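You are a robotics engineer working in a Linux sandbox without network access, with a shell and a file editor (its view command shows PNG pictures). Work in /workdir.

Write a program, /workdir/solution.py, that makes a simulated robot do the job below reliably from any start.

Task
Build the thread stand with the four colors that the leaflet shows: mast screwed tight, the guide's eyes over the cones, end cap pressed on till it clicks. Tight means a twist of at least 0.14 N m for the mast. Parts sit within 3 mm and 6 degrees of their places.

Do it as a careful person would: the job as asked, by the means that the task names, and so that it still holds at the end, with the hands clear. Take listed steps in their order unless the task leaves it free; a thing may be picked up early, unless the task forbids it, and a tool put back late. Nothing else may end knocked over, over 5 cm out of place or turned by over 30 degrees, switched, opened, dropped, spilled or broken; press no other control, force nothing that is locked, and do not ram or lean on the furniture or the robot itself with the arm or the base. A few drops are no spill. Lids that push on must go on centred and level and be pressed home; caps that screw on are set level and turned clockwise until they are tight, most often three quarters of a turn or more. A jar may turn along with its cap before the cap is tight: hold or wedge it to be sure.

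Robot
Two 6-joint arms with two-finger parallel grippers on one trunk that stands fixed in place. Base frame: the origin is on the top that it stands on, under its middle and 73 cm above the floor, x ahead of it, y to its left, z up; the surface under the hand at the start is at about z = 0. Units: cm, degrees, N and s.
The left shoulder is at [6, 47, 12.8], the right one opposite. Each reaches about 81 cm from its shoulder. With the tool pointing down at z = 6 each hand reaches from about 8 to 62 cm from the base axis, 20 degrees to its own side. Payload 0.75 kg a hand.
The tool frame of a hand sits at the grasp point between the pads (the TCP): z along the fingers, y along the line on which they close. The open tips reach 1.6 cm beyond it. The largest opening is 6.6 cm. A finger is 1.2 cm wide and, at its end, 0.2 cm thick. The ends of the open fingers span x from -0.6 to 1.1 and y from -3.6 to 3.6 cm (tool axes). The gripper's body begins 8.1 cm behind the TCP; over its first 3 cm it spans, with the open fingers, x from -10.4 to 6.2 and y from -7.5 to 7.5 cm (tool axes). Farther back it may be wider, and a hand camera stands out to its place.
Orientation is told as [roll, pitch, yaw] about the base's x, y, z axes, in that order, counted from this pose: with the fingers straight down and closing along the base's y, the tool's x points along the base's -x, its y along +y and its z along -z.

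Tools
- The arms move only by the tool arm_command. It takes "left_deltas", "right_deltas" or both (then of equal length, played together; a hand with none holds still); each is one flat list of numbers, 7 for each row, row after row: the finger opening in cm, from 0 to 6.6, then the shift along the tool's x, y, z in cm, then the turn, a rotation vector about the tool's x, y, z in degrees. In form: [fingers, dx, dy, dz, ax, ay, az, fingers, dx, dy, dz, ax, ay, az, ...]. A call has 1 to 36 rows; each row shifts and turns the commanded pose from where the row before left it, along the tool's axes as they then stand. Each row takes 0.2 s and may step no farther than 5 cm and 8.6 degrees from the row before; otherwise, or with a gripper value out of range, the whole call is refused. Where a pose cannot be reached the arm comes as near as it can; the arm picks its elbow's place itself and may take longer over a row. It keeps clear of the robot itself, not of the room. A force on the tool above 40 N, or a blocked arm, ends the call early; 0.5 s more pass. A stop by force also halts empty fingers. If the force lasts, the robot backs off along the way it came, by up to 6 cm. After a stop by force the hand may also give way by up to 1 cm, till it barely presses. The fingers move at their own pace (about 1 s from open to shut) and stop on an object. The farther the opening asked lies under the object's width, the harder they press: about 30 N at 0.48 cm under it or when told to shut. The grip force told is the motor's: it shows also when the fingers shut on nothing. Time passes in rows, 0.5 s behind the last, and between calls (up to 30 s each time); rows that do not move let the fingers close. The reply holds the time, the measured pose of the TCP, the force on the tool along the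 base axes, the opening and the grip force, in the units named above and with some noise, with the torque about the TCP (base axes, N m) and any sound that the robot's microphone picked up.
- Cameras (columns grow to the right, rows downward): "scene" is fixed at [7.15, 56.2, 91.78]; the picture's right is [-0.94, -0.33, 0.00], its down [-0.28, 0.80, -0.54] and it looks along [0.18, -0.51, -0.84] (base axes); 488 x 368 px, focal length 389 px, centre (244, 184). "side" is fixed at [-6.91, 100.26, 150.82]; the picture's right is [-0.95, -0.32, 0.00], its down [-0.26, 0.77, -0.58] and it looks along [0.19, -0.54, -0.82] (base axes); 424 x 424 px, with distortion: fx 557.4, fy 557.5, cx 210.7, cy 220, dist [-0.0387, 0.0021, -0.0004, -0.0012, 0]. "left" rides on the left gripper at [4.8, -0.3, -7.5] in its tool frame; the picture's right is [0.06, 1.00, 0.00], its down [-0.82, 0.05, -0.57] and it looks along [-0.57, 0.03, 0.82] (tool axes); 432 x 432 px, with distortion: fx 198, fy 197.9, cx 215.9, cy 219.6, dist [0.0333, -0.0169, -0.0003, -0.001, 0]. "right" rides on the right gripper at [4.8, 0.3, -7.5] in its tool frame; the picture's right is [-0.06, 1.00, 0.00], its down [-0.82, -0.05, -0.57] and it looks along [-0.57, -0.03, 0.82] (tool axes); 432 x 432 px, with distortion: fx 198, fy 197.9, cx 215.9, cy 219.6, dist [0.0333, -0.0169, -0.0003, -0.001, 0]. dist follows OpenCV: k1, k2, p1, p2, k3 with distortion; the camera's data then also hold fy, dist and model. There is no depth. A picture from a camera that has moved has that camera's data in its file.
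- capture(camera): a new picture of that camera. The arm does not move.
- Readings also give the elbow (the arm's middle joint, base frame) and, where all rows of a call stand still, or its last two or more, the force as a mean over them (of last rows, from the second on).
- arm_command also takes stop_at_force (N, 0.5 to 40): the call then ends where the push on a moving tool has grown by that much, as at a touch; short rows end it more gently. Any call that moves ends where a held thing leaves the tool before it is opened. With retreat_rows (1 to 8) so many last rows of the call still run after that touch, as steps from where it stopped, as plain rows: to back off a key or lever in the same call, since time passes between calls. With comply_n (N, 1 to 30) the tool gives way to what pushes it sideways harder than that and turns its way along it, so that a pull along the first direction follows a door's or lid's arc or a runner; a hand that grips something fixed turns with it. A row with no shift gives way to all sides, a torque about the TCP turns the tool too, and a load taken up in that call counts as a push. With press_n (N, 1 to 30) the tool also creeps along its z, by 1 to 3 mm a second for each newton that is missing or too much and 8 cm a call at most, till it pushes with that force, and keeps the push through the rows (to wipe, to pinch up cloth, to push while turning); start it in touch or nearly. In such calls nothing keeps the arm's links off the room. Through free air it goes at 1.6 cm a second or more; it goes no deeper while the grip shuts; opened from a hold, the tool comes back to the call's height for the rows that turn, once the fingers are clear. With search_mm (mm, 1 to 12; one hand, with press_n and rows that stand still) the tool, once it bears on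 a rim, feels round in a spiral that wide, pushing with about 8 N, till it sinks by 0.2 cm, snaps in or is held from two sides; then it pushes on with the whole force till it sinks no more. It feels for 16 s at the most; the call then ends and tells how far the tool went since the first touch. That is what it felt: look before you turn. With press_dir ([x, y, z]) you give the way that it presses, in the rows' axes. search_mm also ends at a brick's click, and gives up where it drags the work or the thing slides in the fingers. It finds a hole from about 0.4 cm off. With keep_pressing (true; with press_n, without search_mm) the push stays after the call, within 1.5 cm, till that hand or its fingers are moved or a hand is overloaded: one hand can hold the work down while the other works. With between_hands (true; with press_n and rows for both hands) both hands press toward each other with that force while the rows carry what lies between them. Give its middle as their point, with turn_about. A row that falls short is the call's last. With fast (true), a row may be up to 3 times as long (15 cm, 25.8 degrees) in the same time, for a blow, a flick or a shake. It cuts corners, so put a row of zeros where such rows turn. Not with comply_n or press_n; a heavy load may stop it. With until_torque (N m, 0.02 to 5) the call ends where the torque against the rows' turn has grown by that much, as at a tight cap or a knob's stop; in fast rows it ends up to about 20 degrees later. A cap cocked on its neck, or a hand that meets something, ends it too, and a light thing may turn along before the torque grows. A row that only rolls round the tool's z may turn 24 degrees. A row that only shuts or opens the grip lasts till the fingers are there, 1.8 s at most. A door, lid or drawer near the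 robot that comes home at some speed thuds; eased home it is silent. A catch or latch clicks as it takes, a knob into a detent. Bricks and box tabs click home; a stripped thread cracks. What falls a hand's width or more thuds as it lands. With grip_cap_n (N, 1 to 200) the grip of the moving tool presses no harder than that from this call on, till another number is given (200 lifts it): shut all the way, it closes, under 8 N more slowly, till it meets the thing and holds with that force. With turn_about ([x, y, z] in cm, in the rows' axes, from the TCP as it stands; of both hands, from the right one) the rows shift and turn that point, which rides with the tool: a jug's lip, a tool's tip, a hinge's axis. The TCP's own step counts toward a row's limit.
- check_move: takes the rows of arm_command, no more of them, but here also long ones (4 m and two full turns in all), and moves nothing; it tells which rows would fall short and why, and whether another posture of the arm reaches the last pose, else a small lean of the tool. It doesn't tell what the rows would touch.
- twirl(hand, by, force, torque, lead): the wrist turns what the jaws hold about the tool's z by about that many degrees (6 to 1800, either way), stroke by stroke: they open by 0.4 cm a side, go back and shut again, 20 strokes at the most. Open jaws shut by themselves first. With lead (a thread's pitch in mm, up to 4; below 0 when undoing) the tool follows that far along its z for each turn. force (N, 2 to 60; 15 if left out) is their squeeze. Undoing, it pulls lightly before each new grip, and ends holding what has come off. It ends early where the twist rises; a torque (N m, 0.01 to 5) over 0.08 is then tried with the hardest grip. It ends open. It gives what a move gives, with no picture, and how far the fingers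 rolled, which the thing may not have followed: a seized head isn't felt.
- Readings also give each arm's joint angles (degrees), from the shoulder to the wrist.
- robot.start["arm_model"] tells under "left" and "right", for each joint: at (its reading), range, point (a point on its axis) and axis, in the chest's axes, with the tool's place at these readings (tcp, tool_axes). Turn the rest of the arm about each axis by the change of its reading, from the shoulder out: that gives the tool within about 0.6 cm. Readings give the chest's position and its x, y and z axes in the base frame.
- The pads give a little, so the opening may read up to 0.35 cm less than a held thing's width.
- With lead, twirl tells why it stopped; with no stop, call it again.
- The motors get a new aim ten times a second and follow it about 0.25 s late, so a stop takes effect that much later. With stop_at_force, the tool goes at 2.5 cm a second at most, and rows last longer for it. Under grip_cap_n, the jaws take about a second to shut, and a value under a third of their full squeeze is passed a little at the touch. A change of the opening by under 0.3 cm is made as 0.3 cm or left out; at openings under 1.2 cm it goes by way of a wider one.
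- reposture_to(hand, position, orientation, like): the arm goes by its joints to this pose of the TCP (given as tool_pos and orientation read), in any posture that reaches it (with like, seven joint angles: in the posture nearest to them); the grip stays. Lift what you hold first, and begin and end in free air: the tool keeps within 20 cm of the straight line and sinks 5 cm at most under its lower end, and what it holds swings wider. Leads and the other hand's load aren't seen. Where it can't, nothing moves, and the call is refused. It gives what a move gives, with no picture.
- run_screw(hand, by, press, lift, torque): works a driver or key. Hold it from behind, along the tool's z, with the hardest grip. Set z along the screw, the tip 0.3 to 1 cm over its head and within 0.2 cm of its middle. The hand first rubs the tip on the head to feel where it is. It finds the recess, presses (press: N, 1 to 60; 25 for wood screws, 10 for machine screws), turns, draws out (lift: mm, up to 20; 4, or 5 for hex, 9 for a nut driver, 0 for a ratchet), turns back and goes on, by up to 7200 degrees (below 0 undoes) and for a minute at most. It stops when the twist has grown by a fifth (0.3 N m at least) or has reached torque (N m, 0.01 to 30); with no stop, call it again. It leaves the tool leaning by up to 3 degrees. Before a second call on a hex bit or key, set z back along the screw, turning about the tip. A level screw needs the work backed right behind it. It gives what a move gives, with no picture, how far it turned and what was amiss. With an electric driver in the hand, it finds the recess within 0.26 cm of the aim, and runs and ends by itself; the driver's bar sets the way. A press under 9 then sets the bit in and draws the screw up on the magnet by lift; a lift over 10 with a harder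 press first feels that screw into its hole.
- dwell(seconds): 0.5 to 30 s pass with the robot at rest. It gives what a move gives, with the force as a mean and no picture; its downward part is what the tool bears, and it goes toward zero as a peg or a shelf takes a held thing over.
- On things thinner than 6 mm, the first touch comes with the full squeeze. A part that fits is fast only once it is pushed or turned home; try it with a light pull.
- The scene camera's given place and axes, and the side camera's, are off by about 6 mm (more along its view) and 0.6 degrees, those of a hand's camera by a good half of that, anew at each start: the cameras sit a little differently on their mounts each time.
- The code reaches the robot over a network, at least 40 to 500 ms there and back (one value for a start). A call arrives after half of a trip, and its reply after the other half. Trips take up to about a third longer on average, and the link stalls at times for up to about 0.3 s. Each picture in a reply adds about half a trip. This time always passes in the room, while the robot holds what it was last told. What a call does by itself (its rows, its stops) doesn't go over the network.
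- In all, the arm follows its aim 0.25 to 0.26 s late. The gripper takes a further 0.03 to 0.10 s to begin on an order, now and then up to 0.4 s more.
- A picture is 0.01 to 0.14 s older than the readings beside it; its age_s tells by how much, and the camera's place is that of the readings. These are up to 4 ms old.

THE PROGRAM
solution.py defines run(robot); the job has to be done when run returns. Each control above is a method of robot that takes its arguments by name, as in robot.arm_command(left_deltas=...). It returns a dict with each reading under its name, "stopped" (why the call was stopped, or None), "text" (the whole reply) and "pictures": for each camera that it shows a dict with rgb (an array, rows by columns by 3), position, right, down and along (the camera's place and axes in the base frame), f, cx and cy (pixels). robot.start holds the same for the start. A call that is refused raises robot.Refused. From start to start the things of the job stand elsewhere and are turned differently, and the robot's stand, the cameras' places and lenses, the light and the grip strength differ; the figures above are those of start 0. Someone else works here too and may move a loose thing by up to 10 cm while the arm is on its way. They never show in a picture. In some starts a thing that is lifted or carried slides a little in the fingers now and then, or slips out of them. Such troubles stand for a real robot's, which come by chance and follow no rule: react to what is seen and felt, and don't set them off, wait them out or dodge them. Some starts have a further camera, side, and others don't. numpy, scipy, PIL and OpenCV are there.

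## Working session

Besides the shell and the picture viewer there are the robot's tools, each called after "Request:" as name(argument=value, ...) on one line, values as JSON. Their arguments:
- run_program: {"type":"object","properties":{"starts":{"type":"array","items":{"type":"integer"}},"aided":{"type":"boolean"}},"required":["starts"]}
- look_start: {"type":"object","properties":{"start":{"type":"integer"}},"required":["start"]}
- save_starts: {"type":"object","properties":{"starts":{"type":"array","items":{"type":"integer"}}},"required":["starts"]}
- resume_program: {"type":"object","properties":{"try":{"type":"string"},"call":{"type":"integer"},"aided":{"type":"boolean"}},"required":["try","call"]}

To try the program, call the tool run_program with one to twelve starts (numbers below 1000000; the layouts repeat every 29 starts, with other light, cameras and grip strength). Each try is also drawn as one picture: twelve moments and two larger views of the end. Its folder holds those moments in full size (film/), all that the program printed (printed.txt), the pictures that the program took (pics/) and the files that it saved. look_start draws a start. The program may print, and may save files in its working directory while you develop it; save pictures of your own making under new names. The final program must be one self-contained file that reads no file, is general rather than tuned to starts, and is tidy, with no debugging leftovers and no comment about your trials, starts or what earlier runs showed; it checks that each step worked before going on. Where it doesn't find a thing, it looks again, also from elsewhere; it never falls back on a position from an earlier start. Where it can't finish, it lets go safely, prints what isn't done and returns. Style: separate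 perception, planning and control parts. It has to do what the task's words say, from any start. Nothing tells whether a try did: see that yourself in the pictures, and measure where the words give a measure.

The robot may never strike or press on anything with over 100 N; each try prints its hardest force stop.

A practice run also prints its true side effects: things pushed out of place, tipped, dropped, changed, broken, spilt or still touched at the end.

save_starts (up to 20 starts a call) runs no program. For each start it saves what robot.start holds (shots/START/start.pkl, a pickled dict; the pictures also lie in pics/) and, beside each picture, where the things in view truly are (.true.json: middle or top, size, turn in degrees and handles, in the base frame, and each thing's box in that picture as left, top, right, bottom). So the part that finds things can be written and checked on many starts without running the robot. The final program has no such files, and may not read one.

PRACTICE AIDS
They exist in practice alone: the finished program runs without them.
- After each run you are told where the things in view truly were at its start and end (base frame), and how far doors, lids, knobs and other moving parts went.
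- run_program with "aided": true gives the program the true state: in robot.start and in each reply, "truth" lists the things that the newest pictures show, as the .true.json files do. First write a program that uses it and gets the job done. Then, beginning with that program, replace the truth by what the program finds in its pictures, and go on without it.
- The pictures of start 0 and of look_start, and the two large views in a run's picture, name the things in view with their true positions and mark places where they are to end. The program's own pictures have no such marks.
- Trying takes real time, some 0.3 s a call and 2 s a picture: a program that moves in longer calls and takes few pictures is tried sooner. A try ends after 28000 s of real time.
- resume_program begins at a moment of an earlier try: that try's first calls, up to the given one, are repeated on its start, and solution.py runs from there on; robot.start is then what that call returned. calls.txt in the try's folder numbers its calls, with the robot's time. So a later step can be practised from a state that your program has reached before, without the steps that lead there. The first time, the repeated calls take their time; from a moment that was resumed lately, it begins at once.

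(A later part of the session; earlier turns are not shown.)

Request:
run_program(starts=[9,0,12])

```text
start 9: the program ran to its end; ended at 660 s after 391 calls; force stops 0; side effects: none; picture: runs/023_start9/film.png
truly, at the start (base frame, cm): cone stand base middle [29.8, 7.0, 4.8], turned -90.0 degrees; cone holder middle [26.0, 29.0, 3.0], turned -90.0 degrees; cone holder middle [26.0, 37.8, 3.0], turned -90.0 degrees; cone holder middle [35.3, 27.0, 3.0], turned 11.0 degrees; cone holder middle [43.0, 51.4, 3.0], turned -91.0 degrees; blue thread cone middle [33.3, -25.0, 6.1], turned -2.0 degrees; white thread cone middle [47.4, -17.2, 6.1], turned 55.0 degrees; black thread cone middle [44.3, -25.6, 6.1], turned -172.0 degrees; beige thread cone middle [35.0, -14.5, 6.1], turned -90.0 degrees; thread guide middle [43.2, 7.0, 1.6], turned -90.0 degrees; mast middle [27.0, 46.8, 13.8], turned -90.0 degrees; end cap middle [40.0, 43.1, 1.9], turned -10.0 degrees; green work board middle [34.5, 7.0, 0.5], turned -90.0 degrees; leaflet middle [59.9, 22.9, 13.3], turned -88.0 degrees; red thread cone middle [26.0, -23.5, 6.1], turned -90.0 degrees; peg block middle [27.0, 46.8, 2.5], turned -90.0 degrees
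truly, at the end (base frame, cm): cone stand base middle [29.8, 7.0, 4.8], turned -90.0 degrees; cone holder middle [27.3, 10.8, 4.6], turned -116.0 degrees; cone holder middle [27.2, -4.3, 4.6], turned 176.0 degrees; cone holder middle [27.4, 18.2, 4.6], turned -13.0 degrees; cone holder middle [27.4, 3.3, 4.6], turned -173.0 degrees; blue thread cone middle [27.3, 18.1, 8.1], turned 95.0 degrees; white thread cone middle [27.3, 11.0, 8.1], turned 136.0 degrees; black thread cone middle [27.3, 3.3, 8.1], turned -129.0 degrees; beige thread cone middle [27.2, -4.3, 8.1], turned -83.0 degrees; thread guide middle [30.7, 7.0, 24.4], turned -89.0 degrees; mast middle [33.5, 7.0, 15.0], turned 16.0 degrees; end cap middle [33.5, 7.0, 26.1], turned -19.0 degrees; red thread cone middle [26.0, -23.5, 6.1], turned -90.0 degrees; peg block middle [27.0, 46.8, 2.5], turned -90.0 degrees; leaflet middle [59.9, 22.9, 13.3], turned -88.0 degrees
The leaflet shows: blue, white, black, beige
The thread stand is built.

start 0: the program ran to its end; ended at 394 s after 263 calls; force stops 3, the hardest at 45 N; side effects: none; picture: runs/023_start0/film.png
truly, at the start (base frame, cm): cone stand base middle [20.6, 3.8, 4.6], turned 110.0 degrees; cone holder middle [42.8, 38.9, 3.0], turned 33.0 degrees; cone holder middle [26.0, 32.8, 3.0], turned -90.0 degrees; cone holder middle [34.8, 24.0, 3.0], turned -90.0 degrees; cone holder middle [34.8, 32.8, 3.0], turned -90.0 degrees; blue thread cone middle [35.3, -37.1, 6.1], turned -91.0 degrees; white thread cone middle [26.0, -19.5, 6.1], turned -90.0 degrees; black thread cone middle [26.0, -37.5, 6.1], turned -90.0 degrees; beige thread cone middle [35.0, -19.5, 6.1], turned -90.0 degrees; thread guide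 middle [43.2, 2.0, 1.6], turned -90.0 degrees; mast middle [27.0, 41.8, 13.8], turned -90.0 degrees; end cap middle [33.7, 43.9, 1.9], turned 61.0 degrees; green work board middle [34.5, 2.0, 0.5], turned -90.0 degrees; red thread cone middle [26.0, -28.5, 6.1], turned -90.0 degrees; leaflet middle [60.9, 11.4, 13.3], turned -86.0 degrees; peg block middle [27.0, 41.8, 2.5], turned -90.0 degrees
truly, at the end (base frame, cm): cone stand base middle [20.5, 3.9, 4.6], turned 110.0 degrees; cone holder middle [24.1, 1.2, 4.7], turned -38.0 degrees; cone holder middle [18.9, 40.7, 2.0], turned 15.0 degrees; cone holder middle [26.7, -5.8, 4.8], turned -60.0 degrees; cone holder middle [21.6, 8.2, 4.5], turned -141.0 degrees; blue thread cone middle [35.3, -37.1, 6.1], turned -91.0 degrees; white thread cone middle [26.0, -19.5, 6.1], turned -90.0 degrees; black thread cone middle [26.0, -37.5, 6.1], turned -90.0 degrees; beige thread cone middle [35.0, -19.5, 6.1], turned -90.0 degrees; thread guide middle [43.2, 2.0, 1.6], turned -90.0 degrees; mast middle [27.0, 41.8, 13.8], turned -90.0 degrees; end cap middle [33.7, 43.9, 1.9], turned 61.0 degrees; red thread cone middle [26.0, -28.5, 6.1], turned -90.0 degrees; peg block middle [27.0, 41.8, 2.5], turned -90.0 degrees
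The leaflet shows: blue, white, black, beige
cone holder: stopped in row 5 (left hand): the force on the tool passed its limit at 45 N (the readings are from after the stop); the commanded pose is now the measured one
cone holder: stopped in row 8 (left hand): the force on the tool passed its limit at 41 N (the readings are from after the stop); the commanded pose is now the measured one
cone holder: stopped in row 2 (left hand): the force on the tool passed its limit at 40 N (the readings are from after the stop); the commanded pose is now the measured one
cone holder: stopped in row 2 (left hand): the held thing left the tool; the commanded pose is now the measured one
cone holder: there is no cone holder that can be brought to its seat
cone holder: there is no cone holder that can be brought to its seat
Stopped: gave up on the cone holder. Not done: cone holder, blue cone, white cone, black cone, beige cone, mast, thread guide, end cap.

start 12: the program ran to its end; ended at 1050 s after 569 calls; force stops 0; side effects: none; picture: runs/023_start12/film.png
truly, at the start (base frame, cm): cone stand base middle [29.8, 2.0, 4.8], turned -90.0 degrees; cone holder middle [26.0, 24.0, 3.0], turned -90.0 degrees; cone holder middle [42.1, 43.2, 3.0], turned 26.0 degrees; cone holder middle [35.5, 22.0, 3.0], turned -144.0 degrees; cone holder middle [46.2, 25.2, 3.0], turned -173.0 degrees; blue thread cone middle [38.5, -28.1, 6.1], turned -62.0 degrees; white thread cone middle [26.0, -19.5, 6.1], turned -90.0 degrees; black thread cone middle [38.6, -38.5, 6.1], turned -50.0 degrees; beige thread cone middle [34.3, -18.1, 6.1], turned 76.0 degrees; thread guide middle [43.2, 2.0, 1.6], turned -90.0 degrees; mast middle [27.0, 41.8, 13.8], turned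 -90.0 degrees; end cap middle [47.3, 32.9, 1.9], turned -36.0 degrees; red thread cone middle [26.0, -28.5, 6.1], turned -90.0 degrees; green work board middle [34.5, 2.0, 0.5], turned -90.0 degrees; peg block middle [27.0, 41.8, 2.5], turned -90.0 degrees; leaflet middle [62.1, 6.5, 13.3], turned -93.0 degrees
truly, at the end (base frame, cm): cone stand base middle [29.9, 2.0, 4.8], turned -90.0 degrees; cone holder middle [27.3, 13.3, 4.6], turned -92.0 degrees; cone holder middle [27.3, 5.7, 4.6], turned -26.0 degrees; cone holder middle [27.4, -1.8, 4.6], turned -167.0 degrees; cone holder middle [27.4, -9.3, 4.6], turned 172.0 degrees; blue thread cone middle [27.1, 13.4, 8.1], turned 17.0 degrees; white thread cone middle [27.4, 5.8, 8.1], turned -68.0 degrees; black thread cone middle [27.3, -1.7, 8.1], turned 8.0 degrees; beige thread cone middle [27.4, -9.4, 8.1], turned 83.0 degrees; thread guide middle [30.7, 1.9, 24.3], turned -89.0 degrees; mast middle [33.6, 2.0, 15.0], turned -144.0 degrees; end cap middle [47.3, 32.9, 1.9], turned -36.0 degrees; red thread cone middle [26.0, -28.5, 6.1], turned -90.0 degrees; peg block middle [27.0, 41.8, 2.5], turned -90.0 degrees
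The leaflet shows: blue, white, black, beige
black cone: the black cone is not where it was put
thread guide: the thread guide is not where it was put
thread guide: there is no thread guide that can be brought to its seat
thread guide: there is no thread guide that can be brought to its seat
thread guide: there is no thread guide that can be brought to its seat
thread guide: there is no thread guide that can be brought to its seat
thread guide: there is no thread guide that can be brought to its seat
Stopped: gave up on the thread guide. Not done: thread guide, end cap.
```

View /workdir/runs/023_start9/film.png

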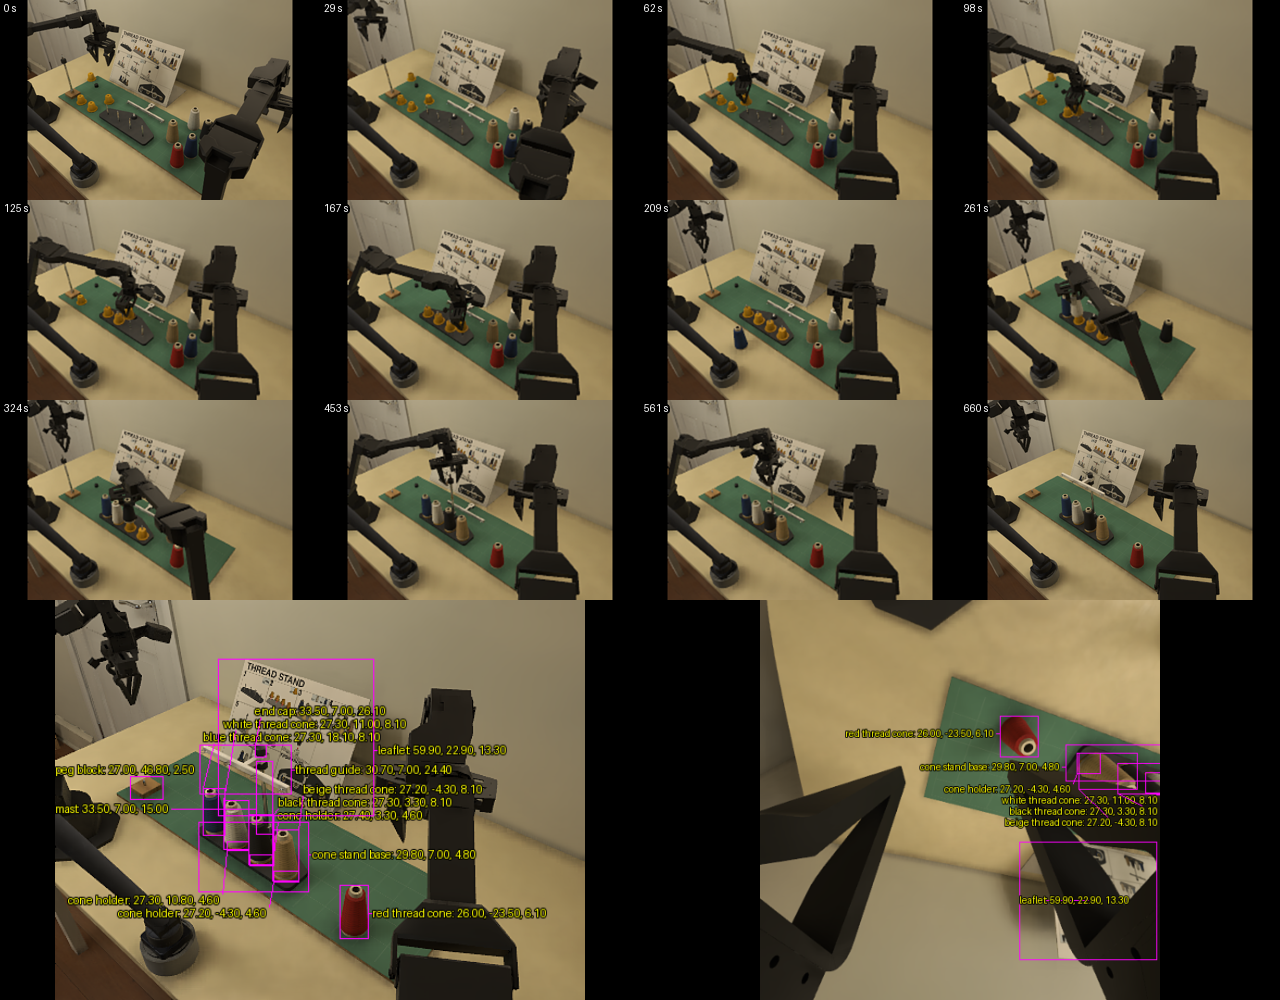

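```bash
cd /workdir; grep -v '^  #' runs/023_start9/note.txt | awk '/STEP 8/{f=1} f' | cut -c1-200 | head -120
```

```text
STEP 8 mast MB 267
PICK mast left lean 8 p[27.92 46.36  2.46] t0.3/101 y89.3 q [  0. -32. 121.   1.  83.  -4.]
 travelled right [-0.22 -0.19  0.51]
 travelled left [-0.03  0.11 -0.07]
 refit mast v57 1 p[27.87 46.46  2.56] t0.1/-19 y89.3 moved [-0.05  0.1   0.1 ] 0.91/69 
 settled 2 [-0.01 -0.09 -0.1 ]
 load v58 slid [0.01 0.03 0.  ] turned [ 0.19 -0.17 -0.03] 0.94/63 
INSERT left q [56. 22. 58. -1. 92.  8.]
 travelled left [-0.23  0.05 -0.22]
 load v59 slid [ 0.03 -0.01  0.01] turned [-0.07 -0.01  0.01] 0.94/63 
 refit base v59 1 p[30.32  6.56  0.92] t0.0/-107 y-90.6 moved [ 0.04 -0.02 -0.  ] 1.00/94 
 settled 5 [-0.11  0.01 -0.22]
THREAD True foot [-0.04 -0.07 -0.08] entry 0.86
 refit mast v60 1 p[33.93  6.61  4.31] t0.2/-148 y44.5 moved [-0.14  0.09  0.05] 0.96/70 
 refit base v60 1 p[30.32  6.59  0.92] t0.0/-107 y-90.6 moved [0.   0.03 0.  ] 1.00/113 
SEATED mast p[-0.05 -0.14  0.04] t0.2/-62 y135.1
SCREW
 travelled left [ 0.04  0.12 -0.02]
 refit base v61 1 p[30.31  6.59  0.92] t0.0/-107 y-90.5 moved [-0.01 -0.    0.  ] 1.00/90 
 refit mast v61 1 p[33.92  6.62  4.34] t0.2/-150 y44.6 moved [-0.    0.01  0.04] 0.96/75 
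 settled 4 [ 0.   -0.06 -0.11]
 settled 1 [ 0.01 -0.02 -0.17]
 settled 5 [-0.   -0.03 -0.18]
 settled 2 [ 0.    0.02 -0.17]
 settled 0 [-0.04 -0.06 -0.07]
 settled 0 [-0.02 -0.03 -0.07]
TEXT stopped in row 10 (left hand): the torque grew by the amount asked; the commanded pose is now the measured one
 settled 2 [ 0.02  0.01 -0.08]
TIGHTEN True left [-0.05 -0.14  0.27] lean 0.21
 refit base v62 1 p[30.34  6.68  0.92] t0.0/-106 y-90.5 moved [ 0.02  0.09 -0.  ] 1.00/99 
 refit mast v62 1 p[33.99  6.5   3.83] t0.3/-165 y-90.5 moved [-0.09 -0.15  0.11] 0.74/49 0.73/48 
STEP 9 thread guide MB 267
PICK thread guide left lean 10 p[46.44  6.45  0.96] t0.9/-150 y-90.5 q [48. 45. 59. -9. 69. 50.]
 travelled left [-0.08  0.03 -0.18]
 refit thread guide v63 1 p[46.53  6.45  0.95] t0.9/-150 y-90.5 moved [ 0.1   0.   -0.02] 0.68/213 0.79/242 
 settled 1 [ 0.03  0.04 -0.09]
 load v64 slid [-0.02 -0.11  0.06] turned [ 0.69 -0.64  0.3 ] 0.71/152 WIDE
INSERT left q [ 58.  26.  49.  -8. 101.  56.]
 travelled left [-0.22  0.24  0.69]
 load v65 slid [ 0.01  0.   -0.07] turned [-0.43 -1.01 -0.1 ] 0.57/121 WIDE
 refit base v65 1 p[30.34  6.68  0.92] t0.0/-106 y-90.5 moved [0. 0. 0.] 0.00/0 0.00/0 FAILED
 refit mast v65 1 p[33.99  6.5   3.83] t0.3/-165 y-90.5 moved [0. 0. 0.] 1.00/18 1.00/18 FAILED
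 load v66 slid [-0.03  0.05  0.02] turned [-0.31 -0.26  0.04] 0.55/119 WIDE
 refit base v66 1 p[30.34  6.68  0.92] t0.0/-106 y-90.5 moved [0. 0. 0.] 1.00/7 1.00/7 FAILED
 refit mast v66 1 p[33.98  6.55  3.8 ] t0.4/179 y-90.5 moved [-0.01  0.05 -0.03] 0.98/40 
 settled 5 [-0.04 -0.01 -0.16]
THREAD True foot [ 0.14 -0.07 -0.06] entry 2.55
 refit thread guide v67 1 p[33.73  6.52 23.98] t0.7/-167 y-90.1 moved [-0.11 -0.03  0.23] 0.58/179 0.66/206 
 refit base v67 1 p[30.31  6.6   0.92] t0.0/-106 y-90.7 moved [-0.02 -0.09  0.  ] 0.95/41 
SEATED thread guide p[ 0.02 -0.33  0.31] t0.6/-78 y0.6
STEP 10 end cap MB 267
 travelled left [-0.14 -0.06  0.08]
 travelled left [0.07 0.03 0.13]
 travelled left [ 0.03 -0.18 -0.12]
INSPECTED p[40.89 42.61  0.89] t0.0/-172 y0.0
PICK end cap left lean 10 p[40.89 42.61  0.89] t0.0/-172 y0.0 q [  7.   5. 125.   0.  40.  -0.]
 travelled left [ 0.11 -0.09 -0.06]
 refit end cap v71 1 p[40.89 42.6   0.89] t0.0/-176 y0.0 moved [ 0.   -0.01 -0.01] 0.91/40 
 settled 1 [-0.07  0.04 -0.04]
 load v72 slid [-0.06  0.11  0.18] turned [-0.13  0.5   0.07] 1.00/33 
INSERT left q [58. 23. 50. -7. 99. 41.]
 travelled left [0.15 0.04 0.05]
 load v73 slid [-0.01 -0.01  0.02] turned [-0.06  0.15 -0.05] 0.94/32 
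 refit base v73 1 p[30.33  6.62  0.92] t0.0/-105 y-90.5 moved [ 0.02  0.03 -0.  ] 0.93/64 
 refit thread guide v73 1 p[33.51  6.64 24.31] t7.4/0 y-90.1 moved [-0.24  0.08  0.33] 0.71/207 0.77/212 
 settled 5 [-0.12  0.14 -0.04]
THREAD True foot [ 0.25 -0.18 -0.13] entry 1.15
TEXT heard: snap
PRESS True [ 2.1  0.8 16.9]
 refit end cap v74 1 p[33.94  6.52 25.02] t1.8/169 y-8.2 moved [ 0.26 -0.12 -0.68] 0.67/24 1.00/34 
 refit base v74 1 p[30.31  6.6   0.92] t0.0/-105 y-90.5 moved [-0.02 -0.02 -0.  ] 0.97/31 
SEATED end cap p[ 0.04 -0.12 -0.06] t1.8/-102 y82.3
 travelled left [-0.04  0.05  0.12]
CALLS 391 MB 267 cpu 33.09
```

```bash
cd /workdir; grep -v '^  #' runs/023_start0/note.txt | cut -c1-190 | sed -n 1,150p | grep -v '^   ' | head -130
```

```text
CALIB 0.99
STOCK 15 board [34.04  2.02 -0.23] 
STEP 0 cone holder MB 266
PICK cone holder left lean 10 p[34.46 23.99  0.92] t0.0/-23 y0.0 q [ 37.   7. 121.   4.  42. -18.]
 travelled right [-0.2  -0.1   0.32]
 travelled left [-0.03 -0.02  0.  ]
 refit cone holder v18 1 p[34.48 23.98  0.92] t0.0/120 y0.0 moved [ 0.02 -0.02 -0.01] 1.00/116 
 settled 1 [0.07 0.07 0.02]
 load v19 slid [0.14 0.1  0.01] turned [ 0.   -0.69 -0.2 ] 0.93/122 
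INSERT left q [ 73.  42.  60. -12.  71.  50.]
 travelled left [-0.12 -0.14 -0.36]
 load v20 slid [-0.06  0.01  0.02] turned [-0.06  0.08  0.05] 0.91/119 
 refit base v20 1 p[20.57  3.88  0.58] t4.5/-176 y109.4 moved [ 0.09 -0.04  0.05] 1.00/33 
 settled 2 [-0.02  0.03 -0.01]
THREAD True foot [-0.08  0.01  0.41] entry 6.2
 refit cone holder v21 1 p[26.54 -5.85  2.74] t5.3/-176 y27.2 moved [-0.05  0.03  0.13] 0.86/98 
 refit base v21 1 p[20.57  3.88  0.58] t4.5/-176 y109.4 moved [0. 0. 0.] 0.96/24 0.95/21 FAILED
SEATED cone holder p[0.04 0.02 0.13] t0.8/77 y-82.4
STEP 1 cone holder MB 266
PICK cone holder left lean 0 p[42.52 38.87  0.92] t0.0/61 y0.0 q [ 12.  13. 111.   0.  55.  14.]
 travelled left [ 0.37 -0.11  0.15]
 refit cone holder v22 1 p[42.57 38.86  0.93] t0.0/30 y0.0 moved [ 0.06 -0.01  0.02] 1.00/114 
 settled 1 [ 0.02 -0.07  0.05]
 load v23 slid [ 0.02 -0.18  0.05] turned [-0.09 -0.49 -0.04] 0.90/111 
INSERT left q [70. 31. 79. -5. 69.  1.]
 travelled left [-0.36  0.32 -0.24]
 load v24 slid [ 0.1  -0.01  0.04] turned [-0.14 -0.18 -0.28] 0.92/115 
 refit base v24 1 p[20.53  3.94  0.6 ] t4.5/-176 y109.8 moved [-0.04  0.06  0.01] 1.00/57 
 settled 5 [0.23 0.05 0.01]
THREAD False foot [-0.31 -0.11  6.32] entry 6.2
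 load v25 slid [ 0.01  0.02 -0.05] turned [ 0.24  0.34 -0.36] 0.92/115 
 refit base v25 1 p[20.51  3.93  0.62] t4.5/-176 y109.8 moved [-0.01 -0.01  0.03] 1.00/51 
 settled 5 [-0.08  0.18 -0.02]
THREAD False foot [-0.43 -0.3   6.32] entry 6.2
 load v26 slid [-0.16  0.04  0.05] turned [1.04 5.04 0.21] 0.94/117 
 refit base v26 1 p[20.53  3.91  0.59] t4.6/-176 y109.8 moved [ 0.02 -0.02 -0.03] 1.00/46 
 settled 2 [ 0.02 -0.01 -0.15]
THREAD True foot [ 0.02 -0.    0.18] entry 6.2
 refit cone holder v27 1 p[23.92  1.24  2.63] t5.5/-173 y-71.3 moved [-0.14 -0.    0.16] 0.86/96 
 refit base v27 1 p[20.52  3.91  0.6 ] t4.6/-176 y109.8 moved [-0.01 -0.    0.01] 0.98/62 
SEATED cone holder p[0.05 0.11 0.16] t0.9/91 y178.9
STEP 2 cone holder MB 266
PICK cone holder left lean 0 p[34.5  32.8   0.92] t0.0/55 y0.0 q [ 26.   5. 124.   0.  51.   6.]
 travelled left [-0.01 -0.04  0.2 ]
 refit cone holder v28 1 p[34.54 32.78  0.94] t0.0/5 y-0.0 moved [ 0.05 -0.02  0.02] 1.00/111 
 settled 1 [-0.   -0.02 -0.11]
 load v29 slid [ 0.08 -0.07  0.04] turned [-0.36 -0.83  0.54] 0.92/116 
INSERT left q [ 70.  19. 100.  -5.  61.   2.]
 travelled left [ 0.17  0.02 -0.11]
 load v30 slid [0.05 0.   0.05] turned [-0.01  0.01  0.19] 0.80/101 
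 refit base v30 1 p[20.52  3.99  0.62] t4.6/-176 y109.9 moved [-0.01  0.08  0.01] 1.00/96 
 settled 2 [ 0.03  0.02 -0.1 ]
THREAD True foot [-0.12 -0.11  0.12] entry 6.2
 refit cone holder v31 1 p[21.41  8.26  2.5 ] t5.1/-171 y-51.1 moved [-0.09 -0.12  0.18] 0.86/97 
 refit base v31 1 p[20.51  3.95  0.64] t4.6/-175 y109.8 moved [-0.01 -0.04  0.02] 1.00/143 
SEATED cone holder p[-0.05  0.1   0.16] t0.6/112 y-160.9
STEP 3 cone holder MB 266
PICK cone holder left lean 10 p[25.68 32.83  0.93] t0.0/141 y-0.0 q [ 44.  -9. 141. -13.  47.  89.]
 travelled left [0.1  0.07 0.3 ]
 refit cone holder v32 1 p[25.76 32.85  0.93] t0.0/-132 y0.0 moved [ 0.08  0.01 -0.  ] 0.97/111 
 settled 1 [ 0.04 -0.07 -0.08]
 load v33 slid [-0.06 -0.03  0.01] turned [-0.18 -0.7   0.38] 0.92/123 
INSERT left q [ 70.   1. 127.  -6.  42.   4.]
 travelled left [-0.15 -0.02 -0.23]
 load v34 slid [0.11 0.   0.03] turned [ 0.06 -0.17  0.22] 0.85/115 
 refit base v34 1 p[20.51  3.9   0.67] t4.6/-174 y109.9 moved [-0.   -0.05  0.03] 0.98/124 
 settled 5 [-0.03 -0.1  -0.23]
TEXT stopped in row 5 (left hand): the force on the tool passed its limit at 45 N (the readings are from after the stop); the commanded pose is now the measured one
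TROUBLE stopped in row 5 (left hand): the force on the tool passed its limit at 45 N (the readings are from after the stop); the commanded pose is now the measured one ['outer', 'thread', 's
SURVEY 0
 travelled left [-0.11  0.08  0.3 ]
 travelled right [ 0.45  0.18 -0.24]
 refit base v35 2 p[20.52  3.87  0.6 ] t4.7/-175 y109.7 moved [ 0.01 -0.03 -0.07] 0.90/202 
 refit red cone v38 7 p[ 25.43 -28.47   0.87] t0.0/174 y0.0 moved [ 0.01 -0.01 -0.01] 0.97/545 
 refit beige cone v37 7 p[ 34.47 -19.51   0.88] t0.0/174 y0.0 moved [ 0.02 -0.01 -0.  ] 0.97/403 
 refit blue cone v39 7 p[ 34.69 -37.13   0.88] t0.0/-164 y-0.0 moved [ 0.01 -0.01 -0.01] 0.92/390 
 refit black cone v41 6 p[ 25.39 -37.49   0.86] t0.0/-145 y0.0 moved [ 0.01 -0.01 -0.01] 0.94/366 
 refit white cone v38 5 p[ 25.46 -19.47   0.87] t0.0/176 y0.0 moved [ 0.01 -0.   -0.01] 0.89/323 
 refit thread guide v38 3 p[45.54  1.92  0.89] t0.0/-175 y-90.1 moved [ 0.02 -0.03  0.  ] 0.96/339 
STOCK 14 board [34.08  2.   -0.27] 
 travelled right [-0.04 -0.12  0.22]
INSERT left q [ 71.   2. 126.  -6.  42.   4.]
 travelled left [-0.04  0.01 -0.27]
 load v43 slid [ 0.17  0.   -0.36] turned [-0.    2.24 -0.42] 0.86/123 
 refit base v43 1 p[20.51  3.88  0.65] t4.7/-174 y109.9 moved [-0.    0.02  0.05] 0.99/124 
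 settled 3 [-0.03 -0.01 -0.09]
THREAD False foot [-0.61 -0.79  5.95] entry 6.2
 load v44 slid [-0.  0. -0.] turned [0. 0. 0.] 0.12/16 WIDE
 refit base v44 1 p[20.51  3.89  0.67] t4.7/-173 y109.9 moved [-0.    0.01  0.03] 0.97/126 
 settled 5 [-0.14 -0.11  0.05]
TEXT stopped in row 8 (left hand): the force on the tool passed its limit at 41 N (the readings are from after the stop); the commanded pose is now the measured one
TROUBLE stopped in row 8 (left hand): the force on the tool passed its limit at 41 N (the readings are from after the stop); the commanded pose is now the measured one ['outer', 'thread', 's
SURVEY 1
 travelled left [-0.18 -0.01  0.07]
 travelled right [ 0.49  0.22 -0.24]
 refit red cone v48 7 p[ 25.42 -28.48   0.86] t0.0/177 y0.0 moved [-0.01 -0.01 -0.  ] 0.99/497 
 refit beige cone v47 6 p[ 34.47 -19.51   0.88] t0.1/173 y0.0 moved [0. 0. 0.] 0.96/401 
 refit blue cone v49 7 p[ 34.69 -37.13   0.87] t0.0/-162 y-0.0 moved [ 0.    0.   -0.01] 0.94/421 
 refit black cone v51 5 p[ 25.39 -37.49   0.85] t0.0/-145 y-0.0 moved [-0.   -0.   -0.01] 0.96/315 
 refit white cone v48 5 p[ 25.46 -19.48   0.86] t0.1/173 y0.0 moved [-0.   -0.01 -0.01] 0.89/321 
 refit thread guide v48 3 p[45.54  1.92  0.89] t0.0/-177 y-90.2 moved [0. 0. 0.] 0.96/333 
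STOCK 14 board [34.08  2.   -0.26] 
 travelled right [-0.16 -0.28  0.34]
INSERT left q [ 73.   2. 127. -13.  40.  29.]
 travelled left [ 0.1   0.14 -0.23]
 load v53 slid [-0.  0. -0.] turned [0. 0. 0.] 0.18/26 WIDE
 refit base v53 1 p[20.48  3.91  0.7 ] t4.7/-172 y110.0 moved [-0.03  0.02  0.02] 0.97/134 
```

View /workdir/runs/023_start0/film.png

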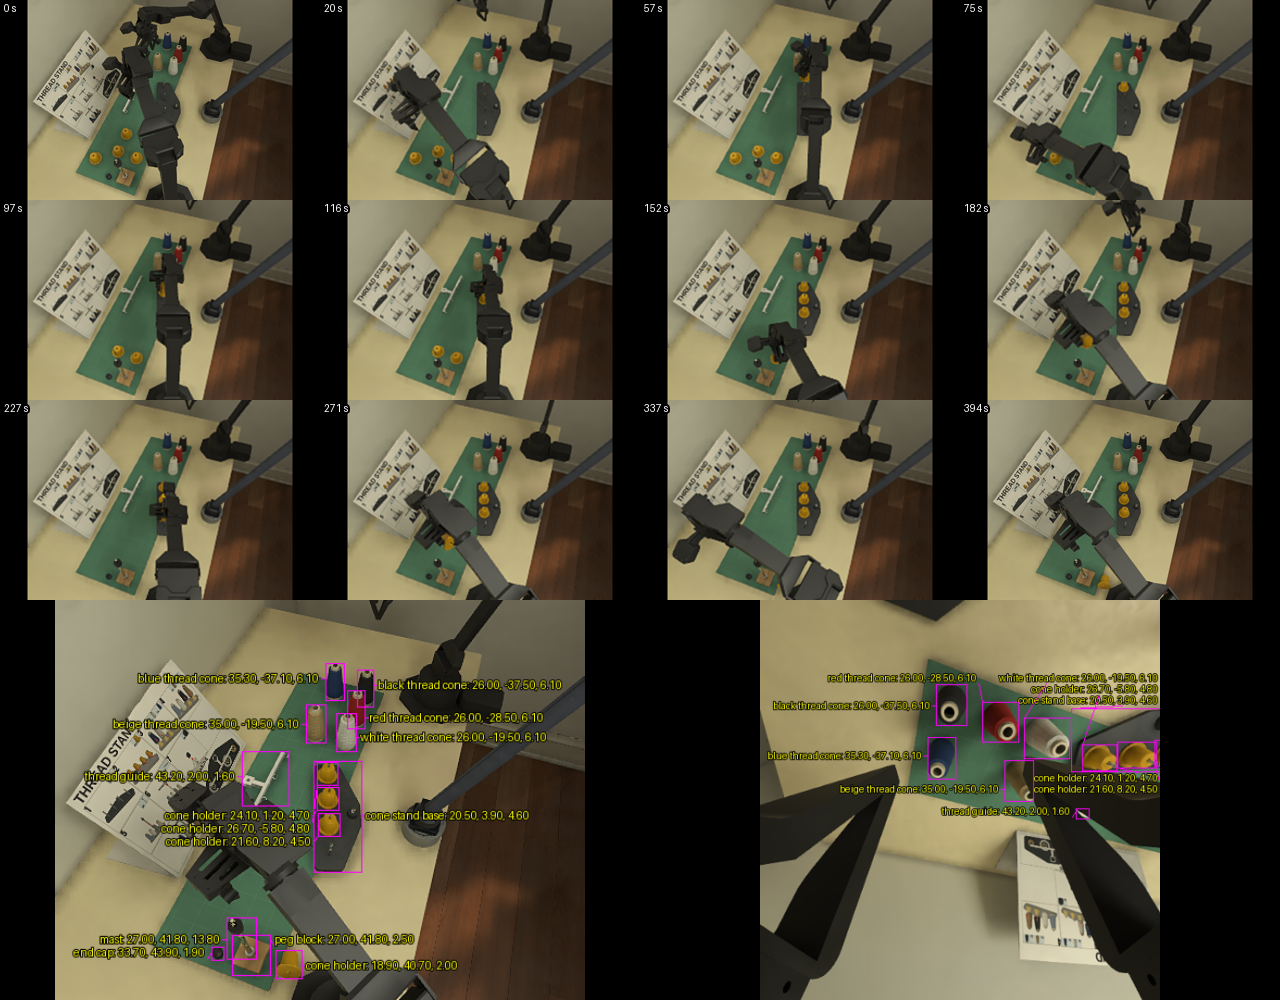

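```bash
cd /workdir; awk '/STEP 3/{f=1} f' runs/023_start0/note.txt | grep -v '^   \|refit\|travelled' | cut -c1-170 | sed -n 8,75p
```

```text
  #109 157.8s  l n6 [25.62, 32.62, 7.5] [-2.4, -7.3, 41.8] F[0.3, -0.6, -4.2] T[-0.15, -0.2, -0.04] g3.78/30 
 load v33 slid [-0.06 -0.03  0.01] turned [-0.18 -0.7   0.38] 0.92/123 
INSERT left q [ 70.   1. 127.  -6.  42.   4.]
  #111 163.1s  l n20 [17.7, 15.21, 13.63] [0.1, -11.0, -66.0] F[0.9, 0.2, 2.3] T[0.17, 0.03, -0.02] g3.78/30 
 load v34 slid [0.11 0.   0.03] turned [ 0.06 -0.17  0.22] 0.85/115 
  #113 164.6s  l n3 [18.05, 15.07, 12.09] [0.7, -11.5, -65.7] F[0.2, -1.2, 2.6] T[0.19, 0.12, 0.05] g3.78/30 
  #114 165.7s  l n2 [18.22, 15.13, 11.4] [0.8, -11.5, -65.6] F[0.0, -0.6, 2.3] T[0.23, 0.1, 0.04] g3.78/30 
  #115 166.5s  l n1 [18.13, 15.14, 11.27] [0.4, -11.3, -65.2] F[-0.4, 0.4, 0.9] T[-0.17, -0.1, -0.07] g3.78/30 
  #116 167.4s  l n1 [18.16, 15.16, 11.21] [0.8, -11.2, -65.5] F[-0.7, 0.4, 2.2] T[0.12, 0.1, 0.04] g3.78/30 
  #117 168.2s  l n1 [18.05, 15.13, 11.16] [0.8, -11.1, -65.7] F[-0.1, 3.2, 0.9] T[-0.01, 0.06, 0.02] g3.78/30 
  #118 169.1s  l n1 [18.12, 15.01, 11.17] [0.4, -11.4, -65.6] F[0.7, -0.9, 2.0] T[0.19, 0.1, 0.03] g3.78/30 
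 settled 5 [-0.03 -0.1  -0.23]
  #119 170.7s  l n5 [18.19, 14.94, 10.34] [0.7, -11.9, -65.9] F[0.0, -2.6, 3.6] T[0.15, 0.11, 0.04] g3.78/30 
  #120 172.2s  l n4 [18.17, 14.97, 10.28] [0.9, -12.4, -65.8] F[-3.0, 2.3, 15.2] T[0.25, 0.18, 0.05] g3.78/29 
  #121 173.8s  l n8 [18.28, 14.98, 9.37] [1.3, -13.2, -66.5] F[0.8, -2.2, -5.9] T[-0.2, -0.12, -0.07] g3.88/30 stopped in row 5 (left hand): the force on the tool passed 
TEXT stopped in row 5 (left hand): the force on the tool passed its limit at 45 N (the readings are from after the stop); the commanded pose is now the measured one
TROUBLE stopped in row 5 (left hand): the force on the tool passed its limit at 45 N (the readings are from after the stop); the commanded pose is now the measured one ['
  #122 174.6s {'grip_cap_n': 200} l n1 [18.28, 14.98, 9.39] [1.2, -13.2, -66.5] F[1.3, -3.4, -4.4] T[-0.21, -0.14, -0.09] g3.88/31 r n1 [25.03, -35.7, 33.33] [1.3, -2.3, 
  #123 176.9s  l n8 [18.13, 14.77, 17.71] [0.8, -15.2, -67.0] F[0.0, -0.9, -4.4] T[-0.19, -0.12, 0.01] g3.88/30 
SURVEY 0
  #124 179.8s  l n11 [24.76, 35.57, 33.27] [-3.5, -1.0, -17.7] F[0.6, -0.9, -3.1] T[-0.07, -0.19, 0.07] g3.88/30 
  #125 182.1s  r n8 [27.62, -16.1, 31.74] [1.6, -1.3, 36.5] F[-4.0, -6.5, -5.0] T[0.01, 0.08, 0.03] g6.61/0 
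  #126 182.9s  r n1 [27.26, -16.25, 31.91] [1.7, -1.5, 36.8] F[5.4, 6.7, 6.1] T[-0.07, 0.07, 0.0] g6.61/0 
  #128 185.6s  r n9 [31.28, -18.18, 31.88] [-0.1, 9.7, 82.8] F[-6.1, -7.4, -6.5] T[0.15, -0.02, 0.05] g6.61/0 
  #130 191.7s  r n26 [30.25, -23.32, 32.14] [0.7, 2.5, -98.2] F[5.8, 5.6, 5.2] T[-0.15, 0.14, 0.04] g6.61/0 
  #132 195.4s  r n14 [26.14, -17.16, 31.66] [1.3, -14.5, -8.1] F[1.1, 3.1, 3.4] T[-0.1, 0.11, 0.01] g6.61/0 
  #134 197.7s  r n7 [35.42, -27.56, 32.19] [1.7, 4.4, 22.1] F[-6.1, -3.6, -5.4] T[-0.01, -0.19, -0.03] g6.61/0 
  #136 201.8s  r n16 [36.55, -35.5, 33.15] [2.1, 6.2, -78.2] F[6.7, 2.7, 5.8] T[-0.04, 0.13, 0.03] g6.61/0 
  #138 204.6s  r n9 [30.63, -44.79, 33.09] [2.4, 8.1, -27.9] F[6.4, -1.4, 3.1] T[-0.03, -0.2, 0.0] g6.61/0 
  #140 208.7s  r n16 [38.83, -47.83, 31.98] [-2.0, -13.0, 71.6] F[-4.5, 0.8, -3.8] T[-0.02, 0.17, -0.03] g6.61/0 
STOCK 14 board [34.08  2.   -0.27] 
  #142 212.1s  r n10 [25.43, -35.58, 33.27] [1.4, -2.6, 22.2] F[4.3, 2.1, 3.4] T[0.11, -0.15, 0.05] g6.61/0 
INSERT left q [ 71.   2. 126.  -6.  42.   4.]
  #143 215.2s  l n11 [17.87, 15.07, 13.6] [0.2, -11.0, -65.7] F[-0.1, 0.2, 2.6] T[0.17, 0.1, 0.04] g3.88/30 
 load v43 slid [ 0.17  0.   -0.36] turned [-0.    2.24 -0.42] 0.86/123 
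  #145 216.8s  l n3 [18.15, 14.92, 11.77] [0.7, -13.5, -65.7] F[-0.1, 0.9, 2.9] T[0.19, 0.12, 0.01] g3.88/30 
  #146 217.8s  l n2 [18.2, 14.84, 11.05] [0.7, -13.5, -65.6] F[0.0, -0.7, 3.4] T[0.17, 0.12, 0.03] g3.88/31 
  #147 218.7s  l n1 [18.37, 14.91, 10.99] [0.7, -13.5, -65.3] F[-0.3, -1.1, 2.3] T[0.18, 0.13, 0.02] g3.88/30 
  #148 219.5s  l n1 [18.25, 14.88, 10.97] [0.6, -13.5, -65.3] F[-0.1, 1.7, -1.7] T[-0.09, 0.0, 0.0] g3.88/30 
 settled 3 [-0.03 -0.01 -0.09]
  #149 221.2s  l n5 [18.45, 14.51, 10.56] [0.8, -15.0, -65.7] F[-2.2, 0.8, 16.5] T[0.37, 0.09, 0.0] g3.88/30 
  #150 223.3s  l n5 [18.24, 14.26, 10.47] [0.2, -15.5, -65.6] F[-4.0, 1.8, 17.4] T[0.35, 0.04, 0.0] g3.57/30 
THREAD False foot [-0.61 -0.79  5.95] entry 6.2
  #151 224.8s  l n4 [18.36, 14.89, 12.23] [1.1, -13.7, -65.9] F[0.6, -0.4, -3.8] T[-0.14, -0.1, -0.02] g3.46/27 
 load v44 slid [-0.  0. -0.] turned [0. 0. 0.] 0.12/16 WIDE
  #153 226.3s  l n2 [18.26, 14.79, 11.83] [0.6, -13.7, -65.9] F[0.2, -1.4, 2.6] T[0.25, 0.03, 0.01] g3.46/27 
  #154 227.3s  l n2 [18.45, 14.63, 11.42] [0.6, -14.0, -66.0] F[0.3, -3.1, 7.0] T[0.16, 0.02, 0.03] g3.46/27 
  #155 228.2s  l n1 [18.51, 14.59, 11.28] [0.9, -14.3, -65.7] F[1.9, -4.8, 7.3] T[0.02, 0.09, 0.02] g3.46/26 
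  #156 229.0s  l n1 [18.2, 14.67, 11.17] [0.3, -13.8, -65.9] F[1.3, -8.7, 6.2] T[-0.35, -0.15, 0.01] g3.43/26 
  #157 229.9s  l n1 [18.31, 14.76, 11.16] [0.6, -13.7, -65.9] F[-1.3, -8.7, 8.3] T[-0.25, 0.05, 0.04] g3.43/25 
  #158 230.7s  l n1 [18.32, 14.77, 11.16] [0.7, -13.7, -65.9] F[-1.3, -9.2, 7.7] T[-0.31, 0.07, 0.07] g3.43/25 
 settled 5 [-0.14 -0.11  0.05]
  #159 232.3s  l n5 [18.99, 14.6, 10.59] [0.6, -15.2, -65.2] F[0.2, -11.7, 15.7] T[0.04, 0.17, 0.12] g3.43/25 
  #160 234.0s  l n5 [19.13, 14.52, 10.36] [0.8, -15.6, -64.8] F[2.0, -10.9, 17.9] T[0.05, 0.22, 0.08] g3.39/25 
  #161 236.2s  l n9 [20.22, 14.09, 7.68] [1.5, -18.3, -64.6] F[0.7, -0.3, 0.9] T[-0.18, -0.13, -0.03] g3.22/26 stopped in row 8 (left hand): the force on the tool passed 
TEXT stopped in row 8 (left hand): the force on the tool passed its limit at 41 N (the readings are from after the stop); the commanded pose is now the measured one
TROUBLE stopped in row 8 (left hand): the force on the tool passed its limit at 41 N (the readings are from after the stop); the commanded pose is now the measured one ['
  #162 237.1s {'grip_cap_n': 200} l n1 [20.21, 14.11, 7.68] [1.5, -18.2, -64.6] F[0.6, -0.1, 0.5] T[-0.21, -0.13, -0.02] g3.22/26 r n1 [25.23, -35.69, 33.2] [1.3, -2.4, 2
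  #163 239.3s  l n8 [20.04, 13.95, 15.47] [1.0, -18.5, -65.1] F[-0.1, -1.2, -3.8] T[-0.19, -0.12, -0.06] g3.22/26 
SURVEY 1
  #164 242.2s  l n11 [24.69, 35.49, 33.05] [-3.6, -1.0, -17.6] F[1.1, 0.2, -3.3] T[-0.07, -0.16, 0.0] g3.22/26 
  #165 244.5s  r n8 [30.72, -16.07, 31.72] [1.4, -1.3, 36.6] F[-3.6, -6.2, -5.5] T[0.05, -0.08, 0.03] g6.61/0 
  #166 245.4s  r n1 [30.26, -16.21, 31.83] [1.5, -1.8, 37.0] F[5.9, 7.2, 6.0] T[-0.12, 0.15, 0.02] g6.61/0 
  #168 248.1s  r n9 [34.41, -18.4, 31.93] [-0.2, 9.5, 82.3] F[-5.5, -6.1, -5.2] T[0.08, -0.02, 0.04] g6.61/0 
  #170 254.2s  r n26 [33.43, -23.19, 31.95] [0.5, 2.0, -98.0] F[6.0, 5.8, 4.6] T[0.01, 0.08, 0.05] g6.61/0 
  #172 258.1s  r n14 [29.01, -17.36, 32.03] [1.8, -15.0, -8.0] F[3.3, 4.4, 2.7] T[0.03, 0.1, -0.01] g6.61/0 
  #174 260.4s  r n7 [38.46, -27.47, 32.05] [1.4, 4.5, 21.9] F[-6.8, -3.2, -6.7] T[0.0, -0.14, -0.02] g6.61/0 
  #176 264.5s  r n16 [39.67, -35.52, 33.01] [2.0, 6.1, -78.1] F[7.6, 1.5, 5.8] T[-0.05, 0.15, -0.02] g6.61/0 
```

```bash
cd /workdir; grep -v '^  #' runs/023_start12/note.txt | awk '/STEP 8/{f=1} f' | grep -v '^   \|travelled' | cut -c1-190 | head -70; grep -c 'THREAD False' runs/023*/note.txt
```

```text
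STEP 8 mast MB 265
PICK mast left lean 15 p[26.97 41.73  2.49] t0.1/-168 y-179.8 q [ 13. -38. 125.   1.  77.  -5.]
 refit mast v68 1 p[26.92 41.77  2.51] t0.2/-59 y-179.8 moved [-0.05  0.04  0.02] 1.00/79 
 settled 1 [-0.08  0.01 -0.02]
 load v69 slid [-0.02 -0.09 -0.05] turned [-0.22 -0.03  0.05] 1.00/71 
INSERT left q [58. 26. 53.  1. 87. -3.]
 load v70 slid [-0.01 -0.03  0.06] turned [ 0.12 -0.01 -0.03] 0.94/68 
 refit base v70 1 p[29.9   1.99  0.9 ] t0.0/-76 y-89.8 moved [0.02 0.01 0.  ] 1.00/51 
 settled 5 [ 0.18 -0.05  0.  ]
THREAD False foot [ 0.17 -0.44  0.85] entry 0.86
 load v71 slid [-0.03  0.03 -0.03] turned [ 0.11  1.08 -0.03] 0.97/70 
 refit base v71 1 p[29.9   1.99  0.9 ] t0.0/-76 y-89.8 moved [0. 0. 0.] 1.00/49 
 settled 5 [ 0.07 -0.13  0.03]
THREAD False foot [ 0.29 -0.31  0.89] entry 0.86
 load v72 slid [-0.01 -0.06 -0.02] turned [ 0.14  1.02 -0.04] 0.96/72 
 refit base v72 1 p[29.9   1.98  0.91] t0.0/-76 y-89.9 moved [-0.   -0.01  0.  ] 1.00/45 
 settled 5 [ 0.03  0.03 -0.05]
THREAD False foot [ 0.35 -0.27  0.89] entry 0.86
 load v73 slid [-0.04  0.01 -0.03] turned [ 0.05  0.87 -0.02] 0.94/72 
 refit base v73 1 p[29.89  2.03  0.91] t0.0/-75 y-89.7 moved [-0.01  0.05  0.  ] 1.00/47 
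 settled 1 [ 0.01 -0.02  0.07]
THREAD False foot [ 0.09 -0.3   0.92] entry 0.86
 load v74 slid [-0.   -0.    0.07] turned [ 0.08  0.49 -0.03] 0.95/72 
 refit base v74 1 p[29.91  1.96  0.91] t0.0/-75 y-89.9 moved [ 0.02 -0.07  0.  ] 1.00/40 
 settled 2 [ 0.02 -0.02 -0.1 ]
THREAD False foot [ 0.08 -0.23  0.85] entry 0.86
 load v75 slid [-0.02  0.03 -0.03] turned [ 0.09  0.78 -0.03] 0.91/67 
 refit base v75 1 p[29.9   1.96  0.91] t0.0/-75 y-89.9 moved [-0.01  0.    0.  ] 0.97/37 
 settled 3 [-0.01 -0.01  0.1 ]
THREAD True foot [ 0.1  -0.34 -0.02] entry 0.86
 refit mast v76 1 p[33.52  2.12  4.25] t0.1/-83 y137.1 moved [-0.13  0.14 -0.  ] 0.95/77 
 refit base v76 1 p[29.91  2.01  0.91] t0.0/-75 y-89.7 moved [0.01 0.04 0.  ] 1.00/51 
SEATED mast p[-0.09 -0.14 -0.  ] t0.1/5 y-133.2
SCREW
 refit base v77 1 p[29.91  2.    0.92] t0.0/-75 y-89.7 moved [ 0.01 -0.01  0.  ] 1.00/71 
 refit mast v77 1 p[33.53  2.1   4.26] t0.1/-75 y137.1 moved [ 0.01 -0.01  0.01] 0.97/74 
 settled 5 [-0.06  0.04 -0.52]
 settled 2 [-0.04 -0.01 -0.11]
 settled 0 [ 0.04  0.   -0.01]
 settled 4 [ 0.06  0.05 -0.16]
 settled 4 [-0.03 -0.02  0.06]
 settled 2 [ 0.05 -0.04 -0.1 ]
 settled 5 [ 0.07 -0.08 -0.3 ]
 settled 1 [0.03 0.07 0.01]
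 settled 5 [-0.04  0.05 -0.08]
 settled 5 [-0.08  0.08  0.54]
 settled 1 [ 0.03 -0.03 -0.03]
 settled 0 [-0.05  0.03 -0.07]
TEXT stopped in row 8 (left hand): the torque grew by the amount asked; the commanded pose is now the measured one
 settled 1 [-0.03 -0.    0.17]
TIGHTEN True left [ 0.35 -0.01  0.38] lean 12.4
 refit base v78 1 p[29.94  1.99  0.92] t0.0/-74 y-89.6 moved [ 0.02 -0.02 -0.  ] 1.00/79 
 refit mast v78 1 p[33.52  2.02  3.75] t0.2/-49 y-89.6 moved [-0.16  0.01  0.03] 0.94/75 
STEP 9 thread guide MB 265
PICK thread guide left lean 0 p[46.07  2.04  0.9 ] t0.0/-164 y-89.8 q [50. 57. 36.  0. 87. 51.]
 refit thread guide v79 1 p[46.1   2.01  0.88] t0.0/-170 y-89.8 moved [ 0.03 -0.03 -0.01] 0.71/234 0.68/224 
 settled 2 [ 0.07  0.07 -0.18]
 load v80 slid [ 0.   -0.1  -0.01] turned [-0.4  -0.57 -0.19] 0.54/94 WIDE
PUTDOWN left p[40.43 26.01  2.59] t179.2/-158 y-179.8
 load v81 slid [-0.01  0.02  0.04] turned [-0.21 -0.13 -0.12] 0.54/95 WIDE
 refit thread guide v82 1 p[43.48 26.02  0.88] t0.0/112 y-89.9 moved [-0.07 -0.09 -0.02] 0.66/217 0.64/211 
PICK thread guide left lean 30 p[43.48 26.02  0.88] t0.0/112 y-89.9 q [ 40.  10. 125. -43.  28.  76.]
 refit thread guide v83 1 p[43.41 26.02  0.89] t0.0/162 y-90.0 moved [-0.07 -0.    0.01] 0.83/257 
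 settled 2 [ 0.03 -0.03 -0.07]
 load v84 slid [-0.04  0.35 -0.07] turned [ 0.41 -0.19 -0.07] 0.49/73 WIDE
INSERT left q [ 72.  26.  53. -28.  92.  70.]
 load v85 slid [ 0. -0.  0.] turned [-0.  0. -0.] 0.40/60 WIDE
 refit base v85 1 p[29.94  1.99  0.92] t0.0/-74 y-89.7 moved [-0. -0.  0.] 1.00/40 
 refit mast v85 1 p[33.49  2.    3.81] t0.1/-71 y-89.7 moved [-0.03 -0.01  0.06] 0.93/62 
 settled 1 [-0.01 -0.03  0.02]
runs/023_start0/note.txt:3
runs/023_start12/note.txt:6
runs/023_start9/note.txt:3
```

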